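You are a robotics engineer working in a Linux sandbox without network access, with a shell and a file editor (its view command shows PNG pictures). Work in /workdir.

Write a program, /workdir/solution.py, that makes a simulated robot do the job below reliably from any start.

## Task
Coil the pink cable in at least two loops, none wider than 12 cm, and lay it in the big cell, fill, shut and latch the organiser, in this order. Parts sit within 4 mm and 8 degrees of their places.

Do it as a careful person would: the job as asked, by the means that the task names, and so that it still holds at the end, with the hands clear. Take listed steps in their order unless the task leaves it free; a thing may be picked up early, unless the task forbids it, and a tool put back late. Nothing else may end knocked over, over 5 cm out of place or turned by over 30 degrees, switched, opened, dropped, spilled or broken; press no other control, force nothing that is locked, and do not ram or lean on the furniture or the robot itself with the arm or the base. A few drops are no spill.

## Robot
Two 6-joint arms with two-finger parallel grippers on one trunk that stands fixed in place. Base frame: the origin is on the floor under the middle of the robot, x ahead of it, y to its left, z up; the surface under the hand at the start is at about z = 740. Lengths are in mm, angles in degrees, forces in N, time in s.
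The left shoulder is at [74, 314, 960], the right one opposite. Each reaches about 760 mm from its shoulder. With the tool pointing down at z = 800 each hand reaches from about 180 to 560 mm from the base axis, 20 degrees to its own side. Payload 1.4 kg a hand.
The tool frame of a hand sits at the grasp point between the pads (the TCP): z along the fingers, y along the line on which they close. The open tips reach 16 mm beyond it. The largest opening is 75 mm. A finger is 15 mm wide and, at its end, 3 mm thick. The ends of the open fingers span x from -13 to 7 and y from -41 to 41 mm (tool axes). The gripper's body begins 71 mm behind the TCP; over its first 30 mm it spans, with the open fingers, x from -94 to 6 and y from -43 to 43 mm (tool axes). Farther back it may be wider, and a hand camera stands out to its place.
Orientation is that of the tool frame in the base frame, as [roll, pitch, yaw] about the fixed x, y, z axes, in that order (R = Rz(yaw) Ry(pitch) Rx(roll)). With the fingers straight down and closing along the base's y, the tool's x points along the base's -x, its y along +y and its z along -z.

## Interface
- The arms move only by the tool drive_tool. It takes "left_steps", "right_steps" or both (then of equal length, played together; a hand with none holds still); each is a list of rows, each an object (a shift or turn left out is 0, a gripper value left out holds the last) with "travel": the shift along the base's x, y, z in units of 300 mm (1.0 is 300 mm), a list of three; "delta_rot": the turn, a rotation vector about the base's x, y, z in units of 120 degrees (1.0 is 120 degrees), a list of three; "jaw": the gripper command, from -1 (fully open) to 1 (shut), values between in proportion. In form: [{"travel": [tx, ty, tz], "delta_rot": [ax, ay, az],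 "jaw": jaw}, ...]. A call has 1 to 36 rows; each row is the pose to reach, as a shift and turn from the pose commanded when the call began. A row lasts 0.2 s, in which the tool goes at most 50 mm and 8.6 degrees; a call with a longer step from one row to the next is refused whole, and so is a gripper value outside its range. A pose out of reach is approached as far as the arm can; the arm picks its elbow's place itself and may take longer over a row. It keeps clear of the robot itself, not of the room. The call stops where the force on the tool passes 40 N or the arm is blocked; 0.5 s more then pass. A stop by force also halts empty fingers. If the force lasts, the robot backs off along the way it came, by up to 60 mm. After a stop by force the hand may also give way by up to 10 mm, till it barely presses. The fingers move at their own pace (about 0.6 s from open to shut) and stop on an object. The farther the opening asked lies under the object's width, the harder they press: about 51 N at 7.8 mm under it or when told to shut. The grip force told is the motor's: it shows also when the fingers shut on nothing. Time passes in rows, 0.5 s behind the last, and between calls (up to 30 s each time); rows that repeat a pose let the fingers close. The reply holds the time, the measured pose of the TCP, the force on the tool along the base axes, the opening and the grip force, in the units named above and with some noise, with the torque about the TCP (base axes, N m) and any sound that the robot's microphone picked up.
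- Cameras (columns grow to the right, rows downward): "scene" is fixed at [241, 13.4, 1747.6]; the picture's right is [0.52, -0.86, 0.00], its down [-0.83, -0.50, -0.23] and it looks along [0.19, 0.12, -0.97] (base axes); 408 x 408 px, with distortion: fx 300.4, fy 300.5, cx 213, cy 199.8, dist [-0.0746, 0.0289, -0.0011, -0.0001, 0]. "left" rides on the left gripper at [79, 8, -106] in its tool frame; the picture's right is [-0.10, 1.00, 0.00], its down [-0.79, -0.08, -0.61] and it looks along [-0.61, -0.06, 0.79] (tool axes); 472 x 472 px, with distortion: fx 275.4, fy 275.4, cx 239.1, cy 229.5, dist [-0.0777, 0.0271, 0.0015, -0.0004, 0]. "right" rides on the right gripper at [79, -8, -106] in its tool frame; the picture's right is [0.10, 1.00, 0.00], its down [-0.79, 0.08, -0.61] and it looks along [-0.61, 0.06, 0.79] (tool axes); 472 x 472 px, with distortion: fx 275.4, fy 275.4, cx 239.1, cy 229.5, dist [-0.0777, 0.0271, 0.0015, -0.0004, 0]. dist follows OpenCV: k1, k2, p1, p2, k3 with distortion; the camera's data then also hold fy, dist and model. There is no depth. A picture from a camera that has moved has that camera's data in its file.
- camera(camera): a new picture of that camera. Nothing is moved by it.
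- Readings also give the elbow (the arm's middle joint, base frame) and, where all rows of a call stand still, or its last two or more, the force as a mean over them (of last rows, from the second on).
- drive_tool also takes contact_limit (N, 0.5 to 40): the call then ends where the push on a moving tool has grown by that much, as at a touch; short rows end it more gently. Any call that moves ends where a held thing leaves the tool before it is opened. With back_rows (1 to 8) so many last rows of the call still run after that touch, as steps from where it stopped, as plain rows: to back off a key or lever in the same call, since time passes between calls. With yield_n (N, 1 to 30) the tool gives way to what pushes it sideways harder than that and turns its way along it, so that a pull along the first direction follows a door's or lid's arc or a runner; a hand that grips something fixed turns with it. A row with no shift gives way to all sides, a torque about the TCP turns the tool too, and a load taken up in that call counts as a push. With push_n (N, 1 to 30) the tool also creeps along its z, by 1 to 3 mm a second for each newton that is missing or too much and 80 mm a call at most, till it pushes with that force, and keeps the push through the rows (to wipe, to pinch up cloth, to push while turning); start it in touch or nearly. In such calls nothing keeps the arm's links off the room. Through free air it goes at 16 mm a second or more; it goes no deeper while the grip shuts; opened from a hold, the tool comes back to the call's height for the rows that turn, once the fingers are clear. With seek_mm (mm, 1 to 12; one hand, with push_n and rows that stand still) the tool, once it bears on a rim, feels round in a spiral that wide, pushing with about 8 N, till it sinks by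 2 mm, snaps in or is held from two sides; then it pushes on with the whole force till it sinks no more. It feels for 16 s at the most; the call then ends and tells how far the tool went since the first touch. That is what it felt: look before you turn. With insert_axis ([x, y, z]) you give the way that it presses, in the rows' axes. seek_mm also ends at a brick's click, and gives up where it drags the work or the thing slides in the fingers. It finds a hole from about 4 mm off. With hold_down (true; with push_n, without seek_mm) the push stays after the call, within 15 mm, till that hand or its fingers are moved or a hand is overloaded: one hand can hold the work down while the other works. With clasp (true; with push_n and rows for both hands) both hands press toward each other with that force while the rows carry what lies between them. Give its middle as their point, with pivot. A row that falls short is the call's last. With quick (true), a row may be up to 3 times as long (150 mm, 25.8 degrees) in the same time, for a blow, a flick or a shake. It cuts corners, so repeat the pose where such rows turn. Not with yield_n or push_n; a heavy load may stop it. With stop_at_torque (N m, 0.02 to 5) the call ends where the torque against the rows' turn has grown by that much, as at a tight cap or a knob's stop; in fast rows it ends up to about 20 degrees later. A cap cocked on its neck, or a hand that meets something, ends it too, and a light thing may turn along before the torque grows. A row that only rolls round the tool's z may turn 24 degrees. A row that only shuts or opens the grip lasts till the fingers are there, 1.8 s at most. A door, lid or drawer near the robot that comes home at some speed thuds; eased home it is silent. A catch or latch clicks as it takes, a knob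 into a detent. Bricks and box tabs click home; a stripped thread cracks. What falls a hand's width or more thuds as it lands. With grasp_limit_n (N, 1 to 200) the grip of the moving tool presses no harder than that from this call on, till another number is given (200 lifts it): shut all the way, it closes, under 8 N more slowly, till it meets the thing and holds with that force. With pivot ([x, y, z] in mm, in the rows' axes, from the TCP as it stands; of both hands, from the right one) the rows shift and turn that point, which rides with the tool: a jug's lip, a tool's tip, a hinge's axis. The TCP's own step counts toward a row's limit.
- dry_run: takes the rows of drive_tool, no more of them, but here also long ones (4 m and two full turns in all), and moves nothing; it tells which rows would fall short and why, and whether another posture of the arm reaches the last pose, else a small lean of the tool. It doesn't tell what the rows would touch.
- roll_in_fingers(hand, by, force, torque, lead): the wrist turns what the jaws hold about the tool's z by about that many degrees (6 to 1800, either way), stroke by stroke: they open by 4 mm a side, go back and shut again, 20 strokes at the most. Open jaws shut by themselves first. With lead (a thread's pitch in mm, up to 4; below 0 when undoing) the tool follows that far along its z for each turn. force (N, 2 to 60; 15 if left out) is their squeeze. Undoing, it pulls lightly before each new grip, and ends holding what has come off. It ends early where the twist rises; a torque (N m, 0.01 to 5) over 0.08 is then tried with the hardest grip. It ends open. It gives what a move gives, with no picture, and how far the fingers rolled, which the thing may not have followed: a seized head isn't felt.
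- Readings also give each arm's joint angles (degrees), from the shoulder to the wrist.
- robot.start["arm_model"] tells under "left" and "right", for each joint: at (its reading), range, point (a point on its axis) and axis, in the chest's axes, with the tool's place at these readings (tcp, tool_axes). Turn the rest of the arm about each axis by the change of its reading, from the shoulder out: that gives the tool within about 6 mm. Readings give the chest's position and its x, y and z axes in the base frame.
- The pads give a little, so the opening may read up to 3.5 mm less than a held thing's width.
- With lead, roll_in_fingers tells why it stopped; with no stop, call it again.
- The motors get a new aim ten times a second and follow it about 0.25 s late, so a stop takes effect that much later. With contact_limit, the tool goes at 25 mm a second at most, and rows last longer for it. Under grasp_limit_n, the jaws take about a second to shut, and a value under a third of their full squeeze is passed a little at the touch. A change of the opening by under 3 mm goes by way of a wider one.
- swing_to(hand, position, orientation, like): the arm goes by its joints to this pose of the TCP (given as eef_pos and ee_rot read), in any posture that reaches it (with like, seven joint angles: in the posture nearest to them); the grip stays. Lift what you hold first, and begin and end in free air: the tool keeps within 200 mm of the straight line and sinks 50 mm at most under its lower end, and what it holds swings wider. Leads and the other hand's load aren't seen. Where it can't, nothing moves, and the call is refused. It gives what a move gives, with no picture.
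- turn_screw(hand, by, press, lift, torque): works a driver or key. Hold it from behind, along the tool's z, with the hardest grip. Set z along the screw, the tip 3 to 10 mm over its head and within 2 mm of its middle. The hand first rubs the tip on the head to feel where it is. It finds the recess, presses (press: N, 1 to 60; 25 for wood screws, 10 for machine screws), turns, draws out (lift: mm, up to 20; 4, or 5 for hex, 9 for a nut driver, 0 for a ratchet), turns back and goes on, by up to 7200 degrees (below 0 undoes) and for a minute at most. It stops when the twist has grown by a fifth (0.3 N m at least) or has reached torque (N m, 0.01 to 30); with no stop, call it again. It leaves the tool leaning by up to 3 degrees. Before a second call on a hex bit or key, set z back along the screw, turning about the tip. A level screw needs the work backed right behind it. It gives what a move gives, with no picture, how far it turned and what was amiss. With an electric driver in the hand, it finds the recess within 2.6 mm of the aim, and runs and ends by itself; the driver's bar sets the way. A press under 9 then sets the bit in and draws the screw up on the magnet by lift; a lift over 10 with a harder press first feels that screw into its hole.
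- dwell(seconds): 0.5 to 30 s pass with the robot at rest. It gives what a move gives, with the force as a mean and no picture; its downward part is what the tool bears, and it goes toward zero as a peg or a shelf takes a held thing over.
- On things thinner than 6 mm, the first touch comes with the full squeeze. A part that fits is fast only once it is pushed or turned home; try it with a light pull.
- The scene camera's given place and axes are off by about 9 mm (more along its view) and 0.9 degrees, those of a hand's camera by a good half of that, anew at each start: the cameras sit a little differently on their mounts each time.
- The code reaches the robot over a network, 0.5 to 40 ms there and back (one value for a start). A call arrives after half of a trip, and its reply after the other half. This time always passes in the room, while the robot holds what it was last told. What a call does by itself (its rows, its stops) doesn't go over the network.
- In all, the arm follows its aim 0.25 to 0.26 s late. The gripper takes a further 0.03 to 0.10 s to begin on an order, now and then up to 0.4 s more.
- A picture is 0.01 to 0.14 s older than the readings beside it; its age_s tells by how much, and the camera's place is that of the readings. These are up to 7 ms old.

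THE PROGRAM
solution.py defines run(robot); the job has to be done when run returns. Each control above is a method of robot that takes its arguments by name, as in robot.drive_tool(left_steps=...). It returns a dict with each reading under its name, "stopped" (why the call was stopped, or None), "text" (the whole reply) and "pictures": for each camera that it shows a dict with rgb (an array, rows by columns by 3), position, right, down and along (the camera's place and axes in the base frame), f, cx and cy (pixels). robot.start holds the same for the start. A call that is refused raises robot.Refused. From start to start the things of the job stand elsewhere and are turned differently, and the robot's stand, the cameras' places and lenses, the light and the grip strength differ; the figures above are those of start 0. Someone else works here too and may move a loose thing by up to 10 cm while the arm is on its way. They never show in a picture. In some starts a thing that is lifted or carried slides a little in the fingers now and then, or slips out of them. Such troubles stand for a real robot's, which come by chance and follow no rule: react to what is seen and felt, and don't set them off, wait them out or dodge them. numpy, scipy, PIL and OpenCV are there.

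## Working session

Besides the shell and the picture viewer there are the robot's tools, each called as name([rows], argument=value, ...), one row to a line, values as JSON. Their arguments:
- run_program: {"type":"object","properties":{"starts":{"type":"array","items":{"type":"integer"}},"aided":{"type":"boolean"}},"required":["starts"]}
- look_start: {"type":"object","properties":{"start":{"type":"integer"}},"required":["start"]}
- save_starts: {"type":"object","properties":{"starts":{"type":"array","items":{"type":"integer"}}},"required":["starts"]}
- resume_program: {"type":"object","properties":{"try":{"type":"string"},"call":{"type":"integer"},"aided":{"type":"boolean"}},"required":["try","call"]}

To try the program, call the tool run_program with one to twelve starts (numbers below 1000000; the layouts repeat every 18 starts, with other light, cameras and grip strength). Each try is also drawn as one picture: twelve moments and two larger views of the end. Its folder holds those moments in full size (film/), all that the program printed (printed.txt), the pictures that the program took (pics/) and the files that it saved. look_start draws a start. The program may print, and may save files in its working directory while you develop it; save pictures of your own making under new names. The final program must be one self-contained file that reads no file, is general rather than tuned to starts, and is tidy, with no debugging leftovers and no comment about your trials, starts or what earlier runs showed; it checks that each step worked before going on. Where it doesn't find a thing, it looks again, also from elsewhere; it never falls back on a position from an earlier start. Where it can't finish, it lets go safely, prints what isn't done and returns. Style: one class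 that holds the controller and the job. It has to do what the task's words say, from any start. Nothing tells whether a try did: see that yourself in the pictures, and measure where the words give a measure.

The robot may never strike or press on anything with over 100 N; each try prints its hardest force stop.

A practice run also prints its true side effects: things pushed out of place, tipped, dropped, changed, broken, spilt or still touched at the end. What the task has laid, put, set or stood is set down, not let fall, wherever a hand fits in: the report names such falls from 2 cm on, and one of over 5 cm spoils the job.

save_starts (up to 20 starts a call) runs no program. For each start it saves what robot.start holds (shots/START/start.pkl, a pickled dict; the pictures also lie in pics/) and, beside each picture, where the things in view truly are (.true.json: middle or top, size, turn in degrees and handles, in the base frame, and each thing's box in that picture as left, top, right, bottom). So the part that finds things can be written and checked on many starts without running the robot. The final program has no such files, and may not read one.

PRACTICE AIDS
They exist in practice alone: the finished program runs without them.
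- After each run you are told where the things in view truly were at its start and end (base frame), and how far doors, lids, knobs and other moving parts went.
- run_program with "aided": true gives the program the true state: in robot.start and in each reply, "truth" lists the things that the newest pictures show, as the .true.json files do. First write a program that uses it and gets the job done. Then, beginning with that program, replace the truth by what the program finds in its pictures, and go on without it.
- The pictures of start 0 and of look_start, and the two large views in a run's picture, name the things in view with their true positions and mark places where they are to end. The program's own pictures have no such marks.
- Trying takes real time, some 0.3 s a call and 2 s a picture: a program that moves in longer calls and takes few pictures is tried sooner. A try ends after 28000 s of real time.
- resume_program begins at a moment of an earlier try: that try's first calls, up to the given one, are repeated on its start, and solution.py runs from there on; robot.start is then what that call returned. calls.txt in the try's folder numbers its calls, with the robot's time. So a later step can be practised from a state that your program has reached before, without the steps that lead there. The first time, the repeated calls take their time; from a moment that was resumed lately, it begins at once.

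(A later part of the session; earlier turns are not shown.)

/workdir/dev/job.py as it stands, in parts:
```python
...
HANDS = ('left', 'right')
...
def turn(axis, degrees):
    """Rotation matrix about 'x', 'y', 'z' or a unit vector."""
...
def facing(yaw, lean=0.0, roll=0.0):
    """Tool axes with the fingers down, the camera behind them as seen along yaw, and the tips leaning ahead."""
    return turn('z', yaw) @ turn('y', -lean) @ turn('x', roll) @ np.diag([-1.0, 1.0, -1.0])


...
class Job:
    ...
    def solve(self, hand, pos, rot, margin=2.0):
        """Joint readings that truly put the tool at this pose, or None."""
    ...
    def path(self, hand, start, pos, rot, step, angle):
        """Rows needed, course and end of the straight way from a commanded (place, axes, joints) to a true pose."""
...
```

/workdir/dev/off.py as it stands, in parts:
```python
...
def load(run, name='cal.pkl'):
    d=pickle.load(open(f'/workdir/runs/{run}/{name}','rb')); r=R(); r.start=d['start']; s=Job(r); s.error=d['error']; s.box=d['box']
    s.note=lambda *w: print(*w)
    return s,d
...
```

```bash
cd /workdir; sed -n 290,400p dev/job.py; cat dev/t_air.py; cat dev/hook.py dev/mk.sh
```

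```text
    def picture(self, hand):
        """A picture of a hand's camera with the joint readings that go with it."""
        self.reply = {**self.reply, **self.robot.camera(camera=hand)}
        shot = self.reply['pictures'][hand]
        rgb = np.asarray(shot['rgb'], np.float32)
        return dict(hand=hand, rgb=rgb, angles=self.angles(hand), tool=self.reading(hand),
                    focal=np.array([shot['f'], shot['fy']]), middle=np.array([shot['cx'], shot['cy']]),
                    dist=np.array(shot['dist'], float), pos=np.array(shot['position'], float),
                    rot=np.array([shot['right'], shot['down'], shot['along']], float).T,
                    bright=np.log(cv2.GaussianBlur(0.6 * rgb[..., 2] + 0.4 * rgb[..., 1], (0, 0), 0.7) + 25))

    def camera(self, view):
        """True place and axes of the camera that took a view."""
        hand, error = view['hand'], self.error[view['hand']]
        pos, rot = self.corrected(hand, view['angles'], view['pos'], view['rot'])
        tool = self.chain(hand, view['angles'] + error[:6])[1]
        return pos + tool @ error[6:9], spin(tool @ error[9:]) @ rot

    def project(self, view, points, camera=None):
        """Pixels of points in the base frame; those out of sight land outside the picture."""
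        pos, rot = camera or self.camera(view)
        local = (np.asarray(points, float) - pos) @ rot
        x, y = (local[..., k] / np.maximum(local[..., 2], 1e-3) for k in (0, 1))
        r2 = np.minimum(x * x + y * y, 3.0)
        k1, k2, p1, p2, k3 = view['dist']
        radial = 1 + r2 * (k1 + r2 * (k2 + r2 * k3))
        bent = np.stack([x * radial + 2 * p1 * x * y + p2 * (r2 + 2 * x * x),
                         y * radial + 2 * p2 * x * y + p1 * (r2 + 2 * y * y)], -1)
        return np.where((r2 < 3.0)[..., None], bent * view['focal'] + view['middle'], -99.0)

    def overhead(self, view, layer, centre, half, height, yaw=0.0, cell=1.0, fill=0.0):
        """A layer of a view on a level plane: rows run along yaw, columns to the left of it."""
        rows, cols = (np.arange(-(n // cell), n // cell + 1) * cell for n in np.broadcast_to(half, 2))
        flat = centre[:2] + rows[:, None, None] * heading(yaw) + cols[None, :, None] * heading(yaw + 90)
        pixels = self.project(view, np.dstack([flat, np.full(flat.shape[:2], height)])).astype(np.float32)
        return cv2.remap(layer, pixels[..., 0], pixels[..., 1], cv2.INTER_LINEAR, borderValue=fill)

    def aim(self, hand, point, yaw=0.0, lean=0.0, roll=0.0, height=920.0):
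        """A reachable pose, leaning more if need be, whose camera has the point in the clear part of its picture."""
        for extra in (0, 10, 20, 30, 40):
            rot = facing(yaw, lean + extra, roll)
            eye, ray = rot @ CAMERA, rot @ np.array([-0.28, 0.0, 0.96])
            pos = np.r_[point[:2] - eye[:2] + ray[:2] * (height + eye[2] - TABLE) / ray[2], height]
            if (pos + rot @ [-130, 0, -130])[0] < 570 and self.reachable(hand, pos, rot):
                return pos, rot
        return None

    def look(self, hand, point, **how):
        """A picture of a place on the table, or None if the hand cannot take it that way."""
        goal = self.aim(hand, np.asarray(point, float), **how)
        if goal is None or not self.move(hand, *goal, jaw=75, hold=1):
            return None
        return self.picture(hand)

    def radial(self, hand, point):
        """Heading from the arm's first axis to a point."""
        return bearing(np.asarray(point)[:2] - self.arm[hand]['points'][0, :2])

    # ---------------------------------------------------------------- the organiser and the calibration

    def placed(self, points, box=None):
        """Base-frame place of (left, back, height) points of the organiser."""
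        box = self.box if box is None else box
        points = np.asarray(points, float)
        flat = box[:2] + points[..., :1] * heading(box[2] + 90) + points[..., 1:2] * heading(box[2])
        return np.concatenate([flat, points[..., 2:]], -1)

    def spot_box(self, view, centre=(330, 20), radius=190, yaws=np.arange(-50, 51, 2.0)):
        """Score and pose of the best match of the organiser's rim in a view."""
        centre, best, half = np.array(centre, float), (0.0, None), radius + 150
        for yaw in yaws:
            top = self.overhead(view, view['bright'], centre, half, RIM, yaw, 2.0, np.nan)
            ridges = []
            for axis in (0, 1):
                ridge = np.nan_to_num(top - np.maximum(np.roll(top, 2, axis), np.roll(top, -2, axis)))
                ridge = ndi.uniform_filter1d(np.clip(ridge, -0.03, 0.08), 7, 1 - axis)
                ridges.append(ndi.maximum_filter1d(ridge, 3, axis).clip(0))
            score = 0
            for (a, b), weight in zip(LINES[:RIM_LINES, :, 1::-1], (1, 1, 1, 1, 2, 2)):
                axis, length = int(a[0] != b[0]), int(np.linalg.norm(b - a) / 2)
                line = ndi.uniform_filter1d(ridges[axis], length, 1 - axis) * length * weight
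                score = score + np.roll(line, -np.round((a + b) / 4).astype(int), (0, 1))
            score = score[75:-75, 75:-75]
            if score.max() > best[0]:
                back, left = (np.array(np.unravel_index(score.argmax(), score.shape)) - radius // 2) * 2.0
                best = score.max(), np.r_[centre + back * heading(yaw) + left * heading(yaw + 90), yaw]
        return best

    def edges(self, view, box, lines, reach):
        """Points on the organiser's lines, each with the nearest bright ridge in the view and the normal there."""
        counts = (np.linalg.norm(lines[:, 1] - lines[:, 0], axis=1) / 4).astype(int)
        points = np.vstack([np.linspace(a, b, n) for (a, b), n in zip(lines, counts)])
        ahead = points + np.repeat((lines[:, 1] - lines[:, 0]) / counts[:, None], counts, 0)
        pixels = self.project(view, self.placed(points, box))
        along = self.project(view, self.placed(ahead, box)) - pixels
        along /= np.linalg.norm(along, axis=1)[:, None] + 1e-9
        normal = np.c_[-along[:, 1], along[:, 0]]
        offsets = np.arange(-reach - 3, reach + 3.1, 0.5)
        across = pixels[:, None] + offsets[:, None] * normal[:, None]
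        profile = np.mean([ndi.map_coordinates(view['bright'], (across + k * along[:, None]).T[::-1], order=1,
                                               cval=np.nan).T for k in (-2, 0, 2)], 0)
        flanks = profile[:, :-12], profile[:, 12:]
        ridge = np.nan_to_num(profile[:, 6:-6] - 0.6 * np.maximum(*flanks) - 0.4 * np.minimum(*flanks))
        offsets = offsets[6:-6]
        peak = (ridge * np.exp(-0.5 * (offsets / reach) ** 2)).argmax(1)
        inner = np.clip(peak, 1, len(offsets) - 2)
        before, top, after = (ridge[np.arange(len(ridge)), inner + k] for k in (-1, 0, 1))
        offset = offsets[inner] + np.clip(0.25 * (before - after) / np.minimum(before - 2 * top + after, -1e-6), -.5, .5)
        good = (top > 0.04) & (peak == inner)
        return points[good], (pixels + offset[:, None] * normal)[good], normal[good]

def level(yaw, pitch, roll): return facing(yaw, 90 + pitch) @ turn('z', roll)
def raw(s, hand):
    v = s.picture(hand); im = cv2.resize(np.uint8(np.clip(v['rgb'][90:390, 90:390, ::-1] * 1.4, 0, 255)), (241, 241), interpolation=cv2.INTER_AREA)
    s.tiles = getattr(s, 'tiles', []) + [im]
    tiles = s.tiles + [np.zeros_like(s.tiles[0])] * (-len(s.tiles) % 7)
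    cv2.imwrite('tiles.png', np.vstack([np.hstack(tiles[k:k + 7]) for k in range(0, len(tiles), 7)]))
def puller(p, pitch, yaw=-90):
    rot = turn('y', -pitch) @ facing(yaw); return np.array(p, float) - rot @ PAD, rot
def slot(p, yaw, pitch, roll):
    rot = level(yaw, pitch, roll); return np.array(p, float) + 22 * rot[:, 2], rot
def plan(angle):
    out = []
    for P, pitch, S, yaw, up in (((465, -170, 1110), 50, (490, -20, 980), 0, 0), ((440, -300, 1080), 60, (490, -20, 1040), 10, 8), ((420, -420, 1060), 60, (490, -20, 1080), 10, 10),
                                 ((390, -540, 1020), 60, (490, -20, 1100), 10, 10), ((380, -600, 1000), 60, (490, 20, 1100), 10, 10), ((380, -600, 1000), 60, (490, 120, 1100), 10, 10), ((380, -600, 1000), 60, (490, 220, 1100), 10, 10)):
        d = np.subtract(P, S); phi = np.degrees(np.arctan2(-d[1], d[2]))
        out.append({'right': puller(P, pitch), 'left': slot(S, yaw, up, phi - angle)})
    return out
def test(s, robot):
    import os
    views = s.survey()
    pickle.dump(dict(views=views, error=s.error, box=s.box, start={k: v for k, v in robot.start.items() if k != 'pictures'}), open('cal.pkl', 'wb'))
    k = int(os.getcwd().split('start')[-1]) // 18
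    gap, angle = [(7, 45), (10, 65), (7, 65), (14, 85)][k % 4]
    s.note('variant', gap, angle)
    plug = s.find_plug('right', [(470, -200), (480, -360), (480, -60)], lambda plug: plug[2] > 14.5)
    s.take_plug('right', plug)
    s.move('right', *puller((420, -250, 900), 20, -60))
    s.move('right', *puller((500, -40, 1130), 55, -80))
    s.move('right', *puller((490, -100, 1120), 50))
    s.move('left', *slot((370, 250, 1000), -10, -10, 0))
    s.move('left', *slot((400, 15, 970), -20, 0, 0), hold=2); raw(s, 'left')
    s.move('left', *slot((490, -20, 970), -20, 0, 0), step=25); raw(s, 'left')
    s.grip('left', gap, hold=2); raw(s, 'left')
    pickle.dump(dict(error=s.error, box=s.box, level=s.level), open('state.pkl', 'wb')); s.note('BOTH')
    for n, goal in enumerate(plan(angle)):
        ok = s.drive(goal, step=14)
        s.note('draw', round(s.span()), s.reply['left_ft_force'], s.reply['right_ft_force'], s.opening('left'), s.tip('left') - s.target['left'][0], s.tip('right') - s.target['right'][0])
        if n in (0, 1, 3, 5, 6): raw(s, 'left')
        if not ok: return
    s.grip('left', 0, hold=3); s.note('held', s.opening('left'))
    s.drive({'right': puller((400, -450, 900), 20), 'left': s.anchor((400, 370, 900), -50, 0)})
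    s.drive({'right': puller((400, -330, 748), 0), 'left': s.anchor((400, 470, 830), -50, 0)})
    s.grip('right', 40); s.rise('right', 850)
    for y in (470, 300, 100):
        s.move('left', *s.anchor((400, y, 830), -50, 0))
        v = s.look('right', (380, -280), yaw=0, height=950)
        if v: s.show(v, np.array([380, -260]), 160)


import pickle, traceback
def run(robot):
    np.set_printoptions(precision=1, suppress=True, linewidth=200, legacy='1.25')
    if 'RESUME' in globals():
        now = robot.start; robot.start = pickle.load(open(f'/workdir/runs/{RESUME}/cal.pkl', 'rb'))['start']; s = Job(robot)
        s.__dict__.update(pickle.load(open(f'/workdir/runs/{RESUME}/{globals().get("STATE", "state")}.pkl', 'rb'))); s.reply = {**s.reply, **now}
        s.command = {h: s.reading(h) for h in HANDS}; s.target = {h: s.pose(h) for h in HANDS}
    else: s = Job(robot)
    try: test(s, robot)
    except Exception: s.note(traceback.format_exc()[-900:]); print('EXC')
cd /workdir; cat dev/job.py dev/$1.py dev/hook.py > solution.py; python -m py_compile solution.py
```

```bash
cd /workdir; cat dev/rod.py; cat dev/off.py; ls runs | tail -20; ls shots/13 shots/13/pics; cat shots/13/pics/*scene*.true.json | head -80
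```

```text
import numpy as np, mujoco, cv2
from scipy.spatial.transform import Rotation as Rot
from scipy.interpolate import splprep, splev
def resample(P,n):
    P=np.asarray(P,float); s=np.r_[0,np.cumsum(np.linalg.norm(np.diff(P,axis=0),axis=1))]
    t=np.linspace(0,s[-1],n); return np.c_[[np.interp(t,s,P[:,k]) for k in range(P.shape[1])]].T
def smooth(P,n=400):
    t,u=splprep(np.asarray(P,float).T,s=0); return np.array(splev(np.linspace(0,1,n),t)).T
def quat(R): return Rot.from_matrix(R).as_quat()[[3,0,1,2]]
class Rod:
    """shape: 2D polyline (mm) from the wide plug's back to the small plug's back. z=0 is the table."""
    def __init__(s,shape,Lgb=80,gj=0.7,mu=0.6,mub=0.4,ky=1/45,mw=0.2,ms=0.08,n=44,L=885,box=None,dt=0.002,keep=1.0):
        P=resample(shape,n+1); e=np.diff(P,axis=0); a=np.unwrap(np.arctan2(e[:,1],e[:,0]))
        a=np.r_[a[0],a,a[-1]]; l=L/n/1000; rho=0.02; EI=rho*9.81*(Lgb/1000)**3; s.EI=EI
        s.n=n; s.l=l; s.ky=ky*1000*l
        lens=np.r_[0.038,np.full(n,l),0.028]; s.lens=lens; mid=(n+2)//2; s.mid=mid
        k=EI/l; dmp=k*0.02; arm=max(k*dt*dt*1.0,2e-8)
        def geom(i,sg):
            c=sg*lens[i]/2
            if i==0: return f'<geom type="box" pos="{c} 0 0" size="0.019 0.0075 0.004" mass="{mw*rho}"/>'
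            if i==n+1: return f'<geom type="box" pos="{c} 0 0" size="0.014 0.0055 0.003" mass="{ms*rho}"/>'
            return f'<geom type="capsule" fromto="0 0 0 {sg*lens[i]} 0 0" size="0.0019" mass="{rho*l}"/>'
        def J(i): return ''.join(f'<joint name="{ax}{i}" axis="{v}" stiffness="{k*g}" damping="{dmp*g}" armature="{arm}"/>' for ax,v,g in (('z','0 0 1',1),('y','0 1 0',1),('x','1 0 0',gj)))
        fw=''.join(f'<body name="b{i}" pos="{lens[i-1]} 0 0">{J(i)}{geom(i,1)}' for i in range(mid+1,n+2))+'</body>'*(n+1-mid)
        bw=''.join(f'<body name="b{i}" pos="{0 if i==mid-1 else -lens[i+1]} 0 0">{J(i)}{geom(i,-1)}' for i in range(mid-1,-1,-1))+'</body>'*mid
        B=''
        if box is not None:
            w=lambda x,y,sx,sy,z=.0135,sz=.0135: f'<geom type="box" pos="{x} {y} {z}" size="{sx} {sy} {sz}" friction="{mub}" priority="2" contype="1" conaffinity="0"/>'
            B=f'<body pos="{box[0]/1000} {box[1]/1000} 0" euler="0 0 {box[2]}">'+w(0,.0335,.064,.1015,-.003,.005)+w(.063,.0335,.001,.1015)+w(-.063,.0335,.001,.1015)+w(0,-.067,.064,.001)+w(0,.067,.064,.001)+w(0,.134,.064,.001)+w(0,.1,.001,.033)+w(.031,.1,.028,.028,.012,.01)+\
              f'<geom type="box" pos="0.131 .0335 .0165" euler="0 8.4 0" size=".065 .1015 .002" friction="{mub}" priority="2" contype="1" conaffinity="0"/></body>'
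        H=''.join(f'<body name="h{h}" mocap="true" pos="0 0 2"/>'+''.join(f'<body name="f{h}{j}" mocap="true" pos="0 {j} 3"><geom type="box" size="0.005 0.002 0.03" pos="0 0 0.03" friction="0.8" priority="3" contype="1" conaffinity="0"/></body>' for j in (0,1)) for h in (0,1))
        E=''.join(f'<weld name="w{h}_{i}" body1="h{h}" body2="b{i}" active="false" solref="0.004 1" solimp="0.999 0.9999 0.001" torquescale="0.05"/>' for h in (0,1) for i in range(n+2))
        xml=f'''<mujoco><option timestep="{dt}" integrator="implicitfast" cone="elliptic" impratio="10" tolerance="1e-6" iterations="20" jacobian="sparse"/>
<default><geom friction="{mu}" solref="0.005 1" solimp="0.97 0.995 0.001"/></default>
<worldbody><geom type="plane" size="2 2 .1" priority="1" contype="1" conaffinity="0"/>{B}{H}<body name="b{mid}"><freejoint/>{geom(mid,1)}{fw}{bw}</body></worldbody><equality>{E}</equality></mujoco>'''
        s.m=m=mujoco.MjModel.from_xml_string(xml); s.d=d=mujoco.MjData(m); s.box=box
        s.bid=np.array([m.body(f'b{i}').id for i in range(n+2)])
        ids=[i for i in range(n+2) if i!=mid]
        s.qz=np.array([m.joint(f'z{i}').qposadr[0] for i in ids]); s.qy=s.qz+1; s.qx=s.qz+2
        ang=np.array([a[i]-a[i-1] if i>mid else a[i]-a[i+1] for i in ids])
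        d.qpos[s.qz]=ang; m.qpos_spring[s.qz]=ang*keep
        d.qpos[:3]=[*(P[mid-1]/1000),0.004]; d.qpos[3:7]=[np.cos(a[mid]/2),0,0,np.sin(a[mid]/2)]
        s.hand=[None,None]; s.log=[]; s.hp=[None,None]
        s.run(0.3)
    def pts(s):
        X=s.d.xpos[s.bid]; A=s.d.xmat[s.bid].reshape(-1,3,3)[:,:,0]; m=s.mid
        return 1000*np.vstack([X[:m]-A[:m]*s.lens[:m,None],X[m:],X[-1]+A[-1]*s.lens[-1]])
    def seg(s,i):
        P=s.pts(); return (P[i]+P[i+1])/2, s.d.xmat[s.bid[i]].reshape(3,3).copy()
    def plastic(s):
        q,r=s.d.qpos,s.m.qpos_spring; dz,dy=q[s.qz]-r[s.qz],q[s.qy]-r[s.qy]; n=np.hypot(dz,dy)+1e-9
        f=np.maximum(0,1-s.ky/n); r[s.qz]+=f*dz; r[s.qy]+=f*dy
    def run(s,T,fn=None):
        n=max(1,int(round(T/s.m.opt.timestep)))
        for k in range(n):
            if fn: fn((k+1)/n)
            mujoco.mj_step(s.m,s.d)
            if k%10==0: s.plastic()
    def setp(s,h,p,R):
        s.hp[h]=(np.array(p,float),R); s.d.mocap_pos[3*h]=np.array(p)/1000; s.d.mocap_quat[3*h]=quat(R)
    def grab(s,h,segs,p=None,R=None):
        segs=np.atleast_1d(segs); c,Rs=s.seg(segs[0])
        if p is None: p=c
        if R is None: R=Rot.from_euler('z',np.arctan2(Rs[1,0],Rs[0,0])).as_matrix()
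        s.setp(h,p,R)
        for i in segs:
            e=s.m.equality(f'w{h}_{i}').id; b=s.bid[i]; Rb=s.d.xmat[b].reshape(3,3); c=s.seg(i)[0]/1000
            s.m.eq_data[e,:3]=Rb.T@(c-s.d.xpos[b]); s.m.eq_data[e,3:6]=R.T@(c-np.array(p)/1000); s.m.eq_data[e,6:10]=quat(R.T@Rb); s.d.eq_active[e]=1
    def release(s,h):
        s.d.eq_active[h*(s.n+2):(h+1)*(s.n+2)]=0; s.hp[h]=None
    def move(s,T,*tg):
        """tg: (h, p, rotvec degrees)"""
        st=[(h,s.hp[h][0],np.array(p,float),s.hp[h][1],np.radians(rv)) for h,p,rv in tg]
        def fn(u):
            for h,p0,p1,R0,rv in st: s.setp(h,p0+(p1-p0)*u,Rot.from_rotvec(rv*u).as_matrix()@R0)
        s.run(T,fn)
    def snap(s,t=''): s.log.append((t,s.pts(),[None if h is None else h[0].copy() for h in s.hp]))
def draw(log,box=None,c=(0,0),span=400,size=260,cols=6):
    ims=[]
    for t,P,H in log:
        k=size/span; im=np.full((size+size//2,size,3),245,np.uint8)
        tp=lambda p:(int((size/2-(p[1]-c[1])*k)*16),int((size/2-(p[0]-c[0])*k)*16)); sd=lambda p:(tp(p)[0],int((size*1.5-4-p[2]*k)*16))
        if box is not None:
            R=Rot.from_euler('z',box[2],degrees=True).as_matrix()[:2,:2]
            Q=np.array([[62,66],[62,-66],[-62,-66],[-62,66]])@R.T+box[:2]
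            cv2.polylines(im,[np.int32([tp(q) for q in Q])],True,(90,90,90),1,cv2.LINE_AA,4)
            cv2.rectangle(im,sd([0,box[1]+66,27]),sd([0,box[1]-66,0]),(90,90,90),1,cv2.LINE_AA,4)
        for i in np.argsort(P[1:,2]+P[:-1,2]):
            z=(P[i,2]+P[i+1,2])/2; col=(140,60,230) if z<12 else (0,150,230) if z<27 else (200,120,0)
            w=4 if i==0 else 3 if i==len(P)-2 else 1
            cv2.line(im,tp(P[i]),tp(P[i+1]),col,w,cv2.LINE_AA,4); cv2.line(im,sd(P[i]),sd(P[i+1]),col,w,cv2.LINE_AA,4)
        for h in H:
            if h is not None: cv2.circle(im,tp(h),60,(0,140,0),1,cv2.LINE_AA,4)
        cv2.putText(im,str(t),(3,12),0,0.4,(0,0,0),1); im[:,-1]=0; im[-1]=0; ims.append(im)
    while len(ims)%cols: ims.append(np.zeros_like(ims[0]))
    return np.vstack([np.hstack(ims[r:r+cols]) for r in range(0,len(ims),cols)])
px1=[(292,130),(290,155),(285,180),(268,205),(240,217),(200,221),(160,218),(125,225),(95,245),(78,275),(68,310),(57,410),(64,455),(85,495),(125,522),(170,538),(260,555),(340,565),(400,568),(450,562),(490,548),(520,520),(545,472),(555,420),(558,360),(555,320),(538,287),(510,265),(465,254),(420,240),(396,218),(386,190),(386,160),(390,138)]
S1=smooth([(543-v*.6,-83-u*.6) for u,v in px1])
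px13=[(68,138),(55,163),(44,188),(22,202),(0,212),(-17,235),(-14,263),(0,283),(30,314),(62,337),(100,346),(140,342),(200,318),(260,293),(300,272),(320,238),(314,202),(285,178),(235,164),(200,168),(175,187),(155,210),(132,219),(113,210),(109,188),(120,168)]
S13=smooth([(533-v,12-u) for u,v in px13])
import pickle, sys, numpy as np, cv2, json, glob
sys.path.insert(0,'/workdir/dev')
from job import *
np.set_printoptions(precision=1, suppress=True, linewidth=200, legacy='1.25')
class R: pass
def load(run, name='cal.pkl'):
    d=pickle.load(open(f'/workdir/runs/{run}/{name}','rb')); r=R(); r.start=d['start']; s=Job(r); s.error=d['error']; s.box=d['box']
    s.note=lambda *w: print(*w)
    return s,d
def overlay(s,v,k=2):
    im=cv2.resize(np.uint8(np.clip(v['rgb'][...,::-1]*1.3,0,255)),None,fx=k,fy=k,interpolation=cv2.INTER_CUBIC)
    for a,b in LINES:
        for p in s.project(v,s.placed(np.linspace(a,b,14))): cv2.circle(im,tuple(np.int32((p+.5)*k*16-8)),20,(0,0,255),-1,cv2.LINE_AA,4)
    return im
def sheet(ims,cols,path):
    ims=list(ims)
    while len(ims)%cols: ims.append(np.zeros_like(ims[0]))
    cv2.imwrite(path,np.vstack([np.hstack(ims[r:r+cols]) for r in range(0,len(ims),cols)]))
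def startview(st,h):
    shot=st['pictures'][h]; rgb=np.asarray(shot['rgb'],np.float32)
    return dict(hand=h,rgb=rgb,dist=np.array(shot['dist'],float),focal=np.array([shot['f'],shot['fy']]),middle=np.array([shot['cx'],shot['cy']]),pos=np.array(shot['position'],float),rot=np.array([shot['right'],shot['down'],shot['along']],float).T,angles=np.array(st[h+'_joint angles'])[JOINTS],bright=np.log(cv2.GaussianBlur(0.6 * rgb[..., 2] + 0.4 * rgb[..., 1], (0, 0), 0.7) + 25))
def shot(k):
    st=pickle.load(open(f'/workdir/shots/{k}/start.pkl','rb')); r=R(); r.start=st; T={}
    for f in glob.glob(f'/workdir/shots/{k}/pics/*.true.json'):
        for t in json.load(open(f))['things']: T[t['name']]=t
    return Job(r),st,T
022_start4
023_start1
023_start13
023_start2
023_start4
023_start7
024_start103
024_start13
024_start31
024_start49
024_start67
024_start85
025_start13
025_start31
025_start49
025_start67
026_start13
026_start31
026_start49
026_start67
shots/13:
pics
start.pkl

shots/13/pics:
000_left.json
000_left.png
000_left.true.json
000_right.json
000_right.png
000_right.true.json
000_scene.json
000_scene.png
000_scene.true.json
{"time_s": 0.0, "things": [{"name": "pink cable", "centre": [277.0, -136.0, 742.0], "corners": [[317.0, -302.0, 742.0], [386.0, -59.0, 744.0], [253.0, 20.0, 742.0], [243.0, -282.0, 742.0]], "top_z": 744.0, "box": [239, 174, 343, 249]}, {"name": "big cell", "top": [363.0, 90.0, 742.0], "size": [132.0, 124.0], "yaw": -100.0}, {"name": "guest cable organiser", "centre": [366.0, 123.0, 753.0], "size": [203.0, 132.0, 27.0], "yaw": -100.0, "tilt": 0, "foot_top_z": [740.0, 767.0], "box": [165, 187, 240, 243]}, {"name": "strapped white cable", "centre": [410.0, 183.0, 752.0], "size": [56.0, 56.0, 20.0], "yaw": -100.0, "tilt": 0, "foot_top_z": [742.0, 762.0],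 "box": [169, 202, 188, 221]}, {"name": "strapped white cable", "centre": [439.0, 411.0, 750.0], "size": [56.0, 56.0, 20.0], "yaw": 117.0, "tilt": 0, "foot_top_z": [740.0, 760.0], "box": [96, 223, 114, 241]}, {"name": "small pink plug", "centre": [364.0, -117.0, 743.0], "size": [11.0, 6.0, 28.0], "yaw": -127.0, "tilt": 90, "foot_top_z": [740.0, 746.0]}, {"name": "wide pink plug", "centre": [401.0, -70.0, 744.0], "size": [15.0, 8.0, 38.0], "yaw": -127.0, "tilt": 90, "foot_top_z": [740.0, 748.0], "box": [252, 176, 258, 188]}, {"name": "organiser lid", "centre": [497.0, 101.0, 751.0], "handles": [[559.0, 90.0, 744.0]], "moves": "turns", "axis": [0.17, 0.99, 0.0], "pivot": [433.0, 111.0, 767.0], "now": 188.4, "shut_open": [0.0, 200.0], "box": [158, 151, 230, 202]}]}
```

View /workdir/start0/pics/000_scene.png

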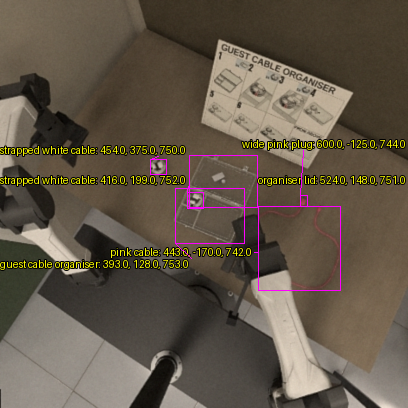

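View /workdir/runs/026_start49/film.png

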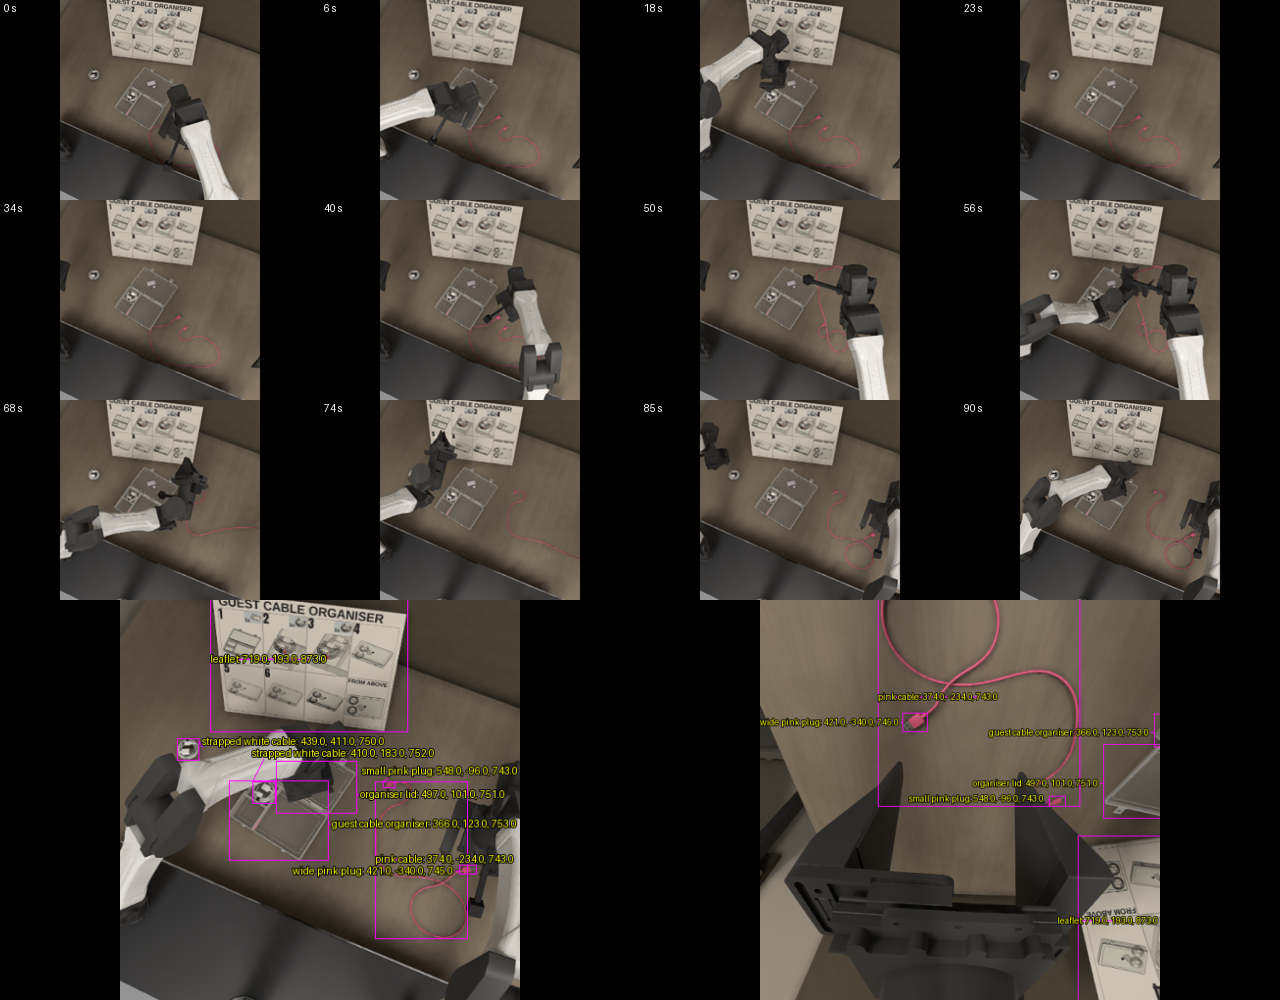

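```bash
cd /workdir; cat dev/tiles.sh; ls runs | grep -E '^0(17|21)'; sh dev/tiles.sh 021; python -c "
import cv2; print(cv2.imread('v/a.png').shape)"; sed -n '/def tighten/,$p' dev/job_kink.py | head -120; cat dev/t_roll.py
```

```text
cd /workdir; python - "$@" <<'P'
import cv2,numpy as np,glob,sys
I=[cv2.imread(f) for f in sorted(glob.glob(f'runs/{sys.argv[1]}_start*/{sys.argv[2] if len(sys.argv)>2 else "tiles"}.png'))]
print(sorted(glob.glob(f'runs/{sys.argv[1]}_start*/tiles.png')))
cv2.imwrite('v/a.png',np.vstack([np.vstack([i,np.full((4,i.shape[1],3),255,np.uint8)]) for i in I]))
P
017_start13
017_start2
017_start4
021_start1
021_start13
021_start2
021_start4
021_start7
['runs/021_start1/tiles.png', 'runs/021_start13/tiles.png', 'runs/021_start2/tiles.png', 'runs/021_start4/tiles.png', 'runs/021_start7/tiles.png']
(3635, 1687, 3)
    def tighten(self, length, height=TAUT):
        """Draw the cable taut between the hands; gives its length there and the span asked for, or None."""
        for extra in (18, 28, 40):
            self.drive({'left': self.anchor(length + extra, height), 'right': self.winder(-90, height)}, step=35, hold=1)
            span = self.span()
            self.note('taut', round(length), extra, round(span), self.reply['left_ft_force'], self.reply['right_ft_force'], self.opening('right'))
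            if length + extra - span > 11:
                return span, length + extra
        return None

    def bend(self, length, angle, back):
        """Turn the right hand against the taut cable, which leaves a corner in it, and lay it down slack."""
        taut = self.tighten(length)
        if taut is None:
            return None
        length, asked = taut
        self.drive({'left': self.anchor(asked - 8), 'right': self.winder(angle - 90)}, angle=14, quick=True)
        self.note('turned', round(self.span()), self.reply['left_ft_force'], self.reply['right_ft_force'], self.opening('right'))
        self.snap()
        self.drive({'left': self.anchor(length - 25), 'right': self.winder(angle - 90 - back, TABLE + 5)})
        self.grip('right', min(self.opening('right') + 16, 75))
        self.move('right', self.target['right'][0] + [0, 0, 45])
        return length

    @staticmethod
    def standing(top, last):
        """Cells, 2 mm apart, of the strand that enters a map at the left and runs as far as its first corner."""
        score = ndi.gaussian_filter(np.clip(np.nan_to_num(top), 0, 0.9), 0.8)
        for column in range(score.shape[1] - 6, 0, -4):
            if score[:, column].max() > 0.5 and not np.isnan(top[score[:, column].argmax(), column + 5]):
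                break
        rows = np.flatnonzero(score[:, column] > 0.5)
        if not len(rows):
            return np.zeros((0, 2))
        cell, course, cells = np.array([rows[0] + 1.0, column]), -90.0, []
        ahead = np.arange(2, 13, 2.0)
        while cell[1] > last and len(cells) < 150:
            swings = np.arange(-60, 61, 3.0) if not cells else np.arange(-30, 31, 3.0)
            rays = cell[:, None, None] + heading(course + swings)[:, :, None] * ahead
            fit = ndi.map_coordinates(score, rays, order=1).mean(1)
            best = (fit - (0.001 if not cells else 0.003) * np.abs(swings)).argmax()
            if fit[best] < 0.4:
                break
            cells.append((*cell, course + swings[best]))
            course += swings[best]
            cell = cell + 2 * heading(course)
            if len(cells) > 10 and abs(course - cells[-8][2]) > 50:
                break
        cells = np.array(cells)[:, :2] if cells else np.zeros((0, 2))
        return np.vstack([cells, cell + np.outer([0, 2, 4], heading(course))])

    @staticmethod
    def bundle(top, strand, side, gather):
        """A grip about a side's length from the strand's corner that takes in the turns running along it there.

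        Gives its middle, yaw and opening, and how far it is from the corner."""
        top = np.clip(np.nan_to_num(top), 0, 0.9)
        mask = top > 0.45
        room = ndi.distance_transform_edt(~mask)
        slope = ndi.gaussian_filter(top, 1.0, (1, 0)) + 1j * ndi.gaussian_filter(top, 1.0, (0, 1))
        run = np.degrees(np.angle(ndi.gaussian_filter(-slope ** 2, 2.5))) / 2
        across, along, best = np.arange(-60, 71), np.arange(-9, 10), (-np.inf, None, None, None, None)
        low, high = np.meshgrid(np.arange(0, 53), np.arange(68, len(across)), indexing='ij')
        for steps in range(int(side - 24) // 2, min(int(side + 10) // 2, len(strand) - 7), 2):
            cell = strand[-1 - steps]
            for aside in (0, -12, 12):
                yaw = bearing(strand[-1 - steps + 6] - strand[-1 - steps - 6]) + aside
                grid = (cell[:, None, None] + heading(yaw + 90)[:, None, None] * across[:, None]
                        + heading(yaw)[:, None, None] * along)
                pink, way, clear = (ndi.map_coordinates(layer, grid, order=0) for layer in (mask * 1.0, run, room))
                fits = np.interp(np.abs(wrap(2 * (way - yaw))) / 2, (22, 42), (1, 0)) * (np.abs(across) < gather)[:, None]
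                good, bad = (np.r_[0, np.cumsum((pink * share).sum(1))] / 85 for share in (fits, 1 - fits))
                clear = np.interp(clear[:, 3:-3].min(1), (0, 3, 6, 12), (-4, -1.5, 0, 0.3))
                score = (np.interp(good[high] - good[low], (0, 1, 2, 4), (0, 1, 2.2, 3.2)) - 3 * (bad[high] - bad[low])
                         + clear[low] + clear[high] - 0.006 * (high - low)
                         - 0.04 * abs(2 * steps - side) - 0.01 * abs(aside) - 99 * (high - low > 77))
                a, b = np.unravel_index(score.argmax(), score.shape)
                if score[a, b] > best[0]:
                    middle = cell + heading(yaw + 90) * (across[low[a, b]] + across[high[a, b]]) / 2
                    best = score[a, b], middle, yaw, high[a, b] - low[a, b] - 3, 2 * steps
        return best[1:]

    def look_at_coil(self, length):
        if length > 340:
            return self.look('right', self.bench + [25, 100], yaw=-90, height=930)
        return self.look('right', self.bench + [25, 35], yaw=-10, height=920)

    def regrip(self, length, side, gather):
        """Pinch the cable about a side's length on from the last corner; gives that length, or None."""
        view = self.look_at_coil(length)
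        centre, half = self.bench + [20, 70], 130
        top = self.pink_map(view, centre, half)
        strand = self.standing(top, half - 70 - 15)
        cell, yaw, width, side = self.bundle(top, strand, side, gather)
        self.show(view, centre, half, strand, cell, yaw, width)
        if cell is None:
            return None
        held = self.pinch('right', cell + centre - half, facing(np.clip(yaw, -112, -30)), width)
        self.note('held', held, 'side', side)
        return side

    def snap(self):
        pass

    def show(self, view, centre, half, strand=(), cell=None, yaw=0, width=0):
        im = np.uint8(np.clip(self.overhead(view, view['rgb'][..., ::-1].copy(), centre, half, TABLE + 3) * 1.3, 0, 255))
        for p in strand[::2]: cv2.circle(im, (int(p[1]), int(p[0])), 0, (255, 255, 0), -1)
        for sg in (-1, 1) if cell is not None else ():
            a, b = (cell + sg * (width + 3) / 2 * heading(yaw + 90) + k * heading(yaw) for k in (-6, 6))
            cv2.line(im, (int(a[1]), int(a[0])), (int(b[1]), int(b[0])), (0, 255, 0), 2)
        self.kept = getattr(self, 'kept', []) + [self.pink_map(view, centre, half).astype(np.float16)]; np.save('maps.npy', np.array(self.kept))
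        self.tiles = getattr(self, 'tiles', []) + [cv2.resize(im[::-1, ::-1], (241, 241))]
        tiles = self.tiles + [np.zeros_like(self.tiles[0])] * (-len(self.tiles) % 7)
        cv2.imwrite('tiles.png', np.vstack([np.hstack(tiles[k:k + 7]) for k in range(0, len(tiles), 7)]))

def test(s, robot):
    views = s.survey()
    pickle.dump(dict(views=views, error=s.error, box=s.box, start={k: v for k, v in robot.start.items() if k != 'pictures'}), open('cal.pkl', 'wb'))
    for k in range(2):
        if s.hand_over(): break
        s.park('left'); s.park('right')
    else: return s.note('no hand over')
    s.bench = np.array([np.clip(s.box[0] + 10, 320, 370), -330])
    s.move('left', *s.anchor(s.box[1] + 330 + 130, 880))
    places = [(450, -240), (480, -380), (450, -100), (350, -300)]
    for k in range(2):
        plug = s.find_plug('right', places, lambda plug: True)
        if plug and s.take_plug('right', plug): break
    else: return s.note('no small')
    s.drive({'left': s.anchor(700, 900), 'right': s.winder(-90, 900)})
    s.drive({'left': s.anchor(895, 900), 'right': s.winder(-90, 900)})
    pickle.dump(dict(error=s.error, box=s.box, level=s.level, bench=s.bench), open('state.pkl', 'wb')); s.note('BOTH')
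    X = [t for t in robot.start['truth'] if t['name'] == 'big cell'][0]['top'][0]
    want, a0, a1, gather = {363: (74, 130, 140, 36), 382: (74, 130, 145, 8), 332: (60, 112, 122, 36), 289: (60, 112, 130, 8), 299: (74, 130, 140, 36)}.get(X, (66, 120, 130, 36))
    s.note('variant', want, a0, a1, gather)
    length = s.bend(900, 130, 45)
    for k in range(18):
        left = length - 100
        side = 52 if k == 0 else left / max(round(left / want), 1) if left < 300 else want
        side = s.regrip(length, side, gather)
        new = side and s.bend(length - side, a0 if k < 4 else a1, 45 if k < 4 else 35)
        if not new:
            s.drive({'left': s.anchor(length - 25), 'right': s.winder(-90, 745)}); s.grip('right', 40); s.rise('right', 800)
        length = new or length
        if length < 130: break
    s.show(s.look_at_coil(length), s.bench + [20, 70], 130)
```

View /workdir/v/a.png

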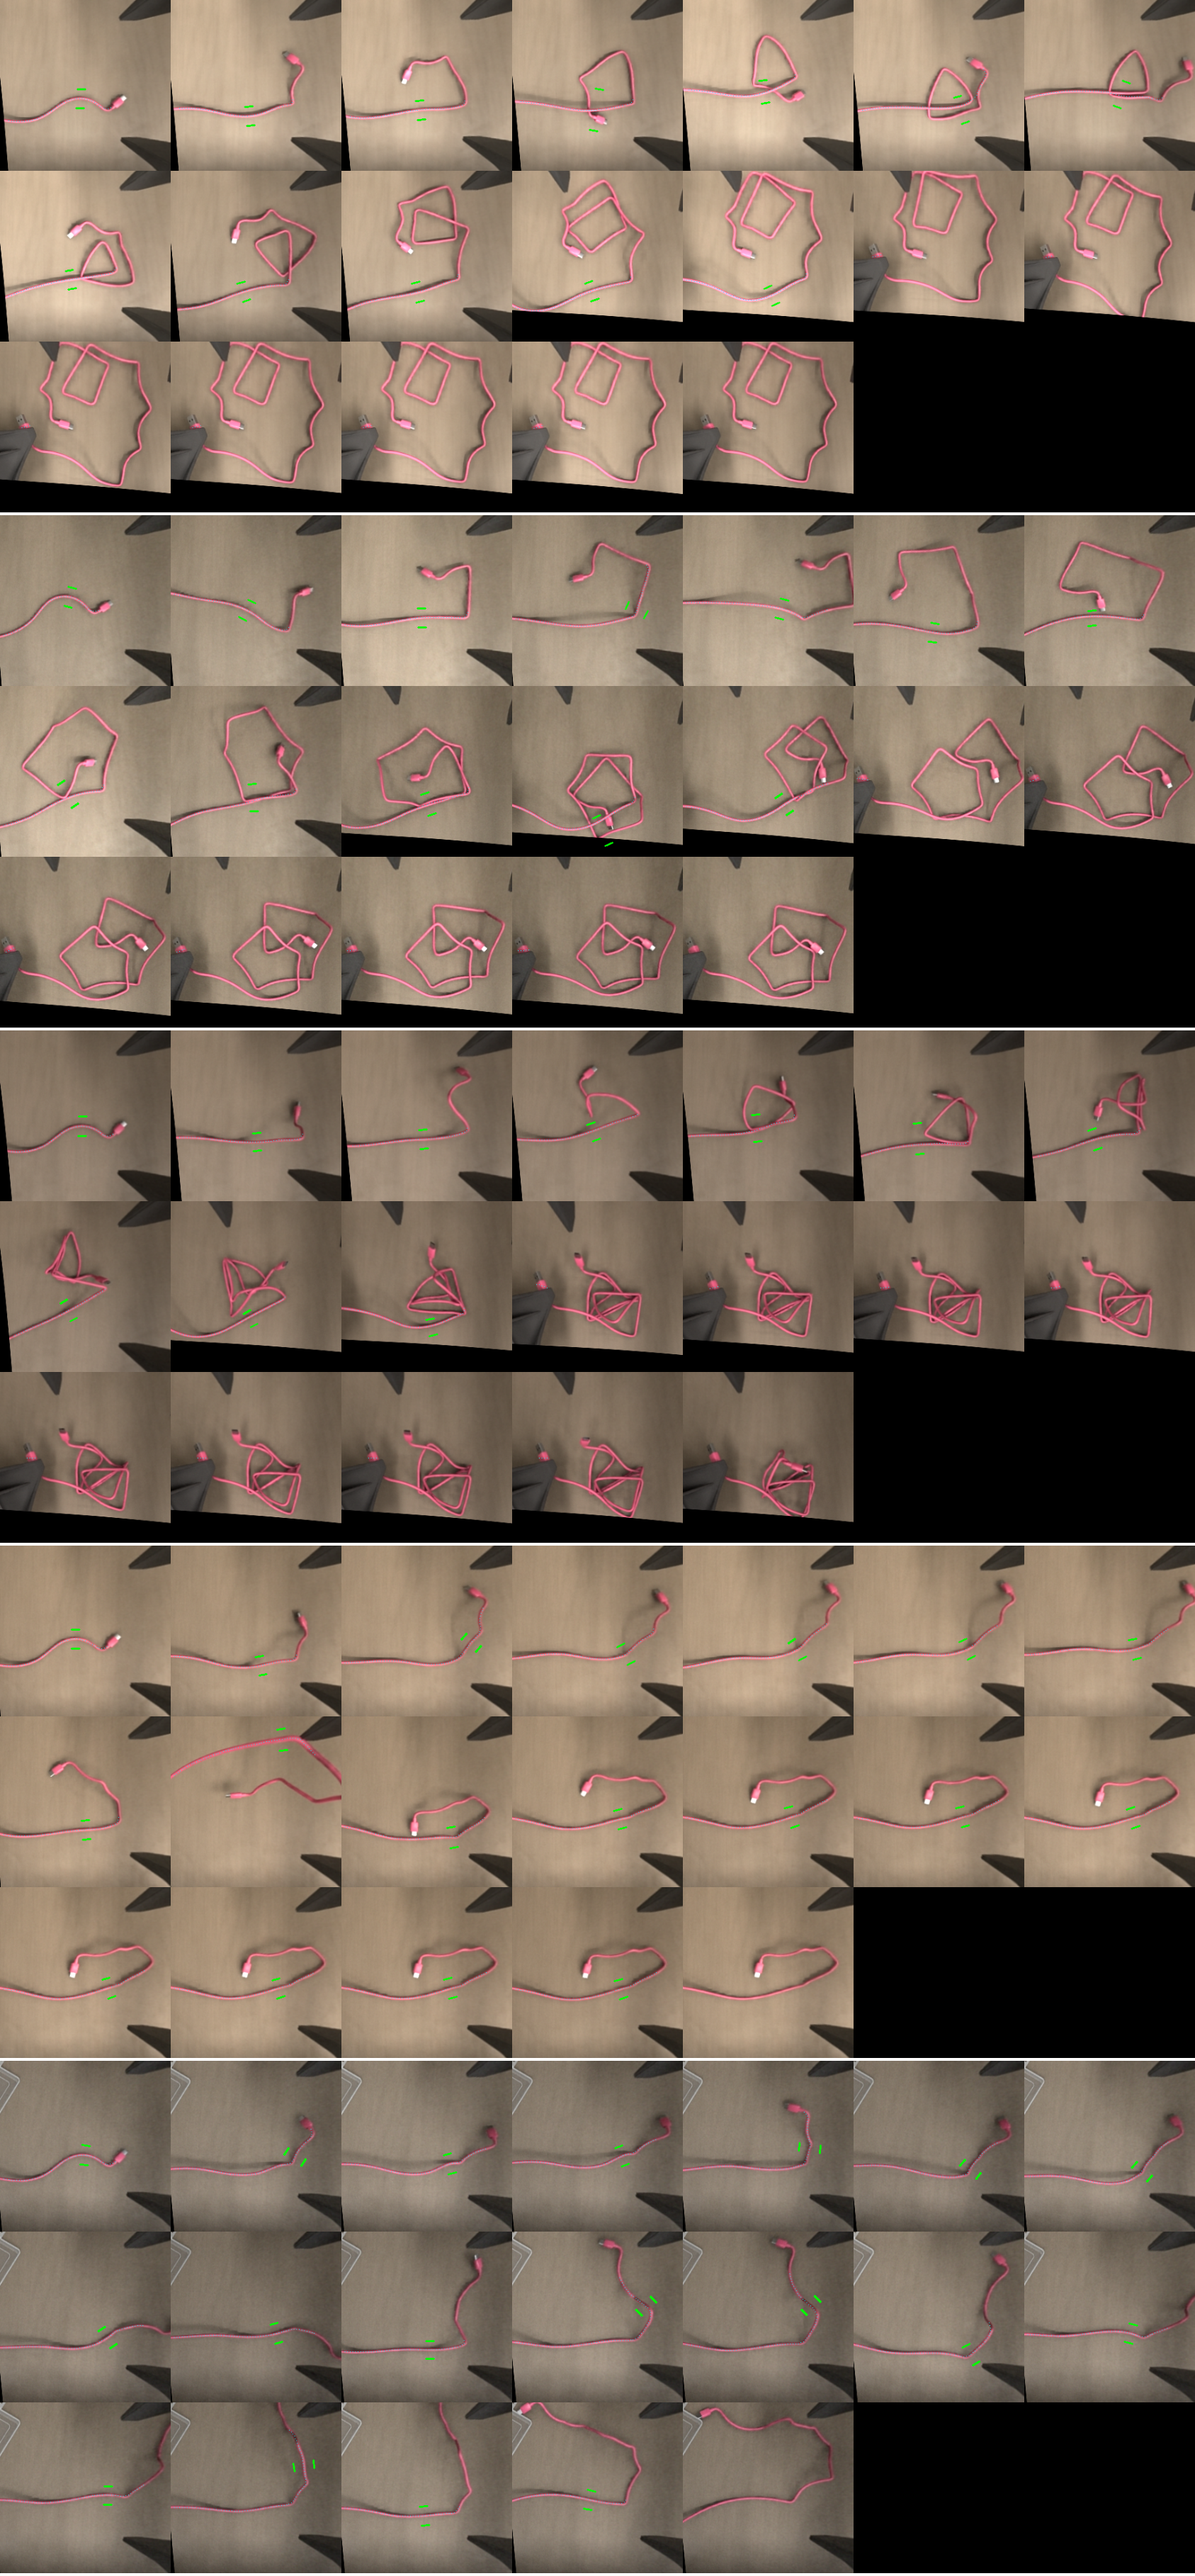

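```bash
cd /workdir
cat > /tmp/r.py <<'E'
import sys; sys.path.insert(0,'/workdir/dev')
from off import *
s,d=load('026_start13'); s.error={h:np.zeros(12) for h in HANDS}
def level(yaw, pitch, roll): return facing(yaw, 90 + pitch) @ turn('z', roll)
for z in (1050,1150,1250,1350):
  for x in (400,500):
    row=[]
    for y in (-200,-100,0,100,250):
        o=[]
        for pitch in (0,20):
            ys=[a for a in range(-60,81,5) if s.solve('left',np.array([x,y,z],float),level(a,pitch,20),5) is not None]
            o.append(f'{ys[0]}..{ys[-1]}' if ys else '-')
        row.append(f'y{y}: '+'/'.join(o))
    print(z,x,' | '.join(row))
E
python /tmp/r.py; cat runs/026_start49/log.txt | cut -c1-170
```

```text
1050 400 y-200: -60..10/-60..-5 | y-100: -60..10/- | y0: -60..20/- | y100: -60..25/- | y250: -60..45/-
1050 500 y-200: -60..0/-60..0 | y-100: -60..20/-60..5 | y0: -60..30/- | y100: -60..35/- | y250: -60..50/-
1150 400 y-200: -60..0/-60..5 | y-100: -60..10/-60..0 | y0: -60..20/-60..0 | y100: -60..25/-60..5 | y250: -60..45/-45..25
1150 500 y-200: -60..-15/-60..-5 | y-100: -60..20/-60..20 | y0: -60..30/-60..15 | y100: -60..35/-60..20 | y250: -60..50/-45..30
1250 400 y-200: -60..-25/-60..-5 | y-100: -60..10/-60..15 | y0: -60..20/-60..10 | y100: -60..25/-60..20 | y250: -60..45/-55..35
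1250 500 y-200: -/-60..-15 | y-100: -60..-5/-60..10 | y0: -60..25/-60..30 | y100: -60..35/-60..30 | y250: -60..50/-55..45
1350 400 y-200: -/-60..-30 | y-100: -60..-35/-60..5 | y0: -60..5/-60..25 | y100: -60..25/-60..30 | y250: -60..45/-60..45
1350 500 y-200: -/- | y-100: -/-60..-10 | y0: -55..-25/-60..20 | y100: -60..10/-60..40 | y250: -60..45/-55..60
34.3 box [356.6  87.7  -9.3] [(29, 484), (23, 394), (25, 394), (25, 460), (19, 427), (33, 428), (34, 370), (28, 398), (21, 426), (26, 465), (23, 499)] [-1.1 -0.4  1.3  0.
34.3 variant 7 65
39.5 plug right (array([382.4, -75.1]), -35.81702309575419, 17.439088914585774) [(array([382.3, -71. ]), -36.87877454335308, 15.970562748477139)]
43.0 pinch right [382. -71.] 40 lag [2.7 1.6 6.2] err [ 0.8 -0.1 -2. ] 4 [0.8, -0.1, 4.2]
44.6 held 14.5
57.9 BOTH
59.7 draw 178 [-2.0, -0.4, 1.7] [1.5, 3.1, 0.8] 7.0 [  8.3 -10.7  10.9] [  6.9  11.1 -18. ]
62.5 draw 271 [-0.1, -3.0, -0.5] [1.8, 3.0, 0.6] 7.0 [  7.5 -11.3   4.2] [11.3 14.9 -6.5]
65.1 draw 398 [-1.4, 0.1, -0.6] [-1.4, 3.3, -1.6] 7.0 [10.3 -8.6 -3.7] [ 9.7 11.7 -6.4]
67.7 draw 542 [-0.4, 1.1, -1.1] [-0.4, 1.9, -1.0] 6.7 [12.5 -1.5 -8.2] [12.   2.3 -7.8]
69.2 draw 645 [0.6, -2.1, -0.8] [-0.8, 2.9, -1.1] 6.7 [12.9 -0.5 -3.1] [12.3  2.  -6.9]
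71.4 draw 743 [2.4, -2.7, -0.1] [-0.5, 3.0, 0.1] 6.7 [13.9  0.2 -0.2] [12.4  2.  -6.8]
73.6 draw 841 [0.5, -1.7, 0.4] [-0.7, 2.6, -0.3] 6.7 [13.3  0.   2.2] [12.3  1.8 -6.8]
75.2 held 0.0
```

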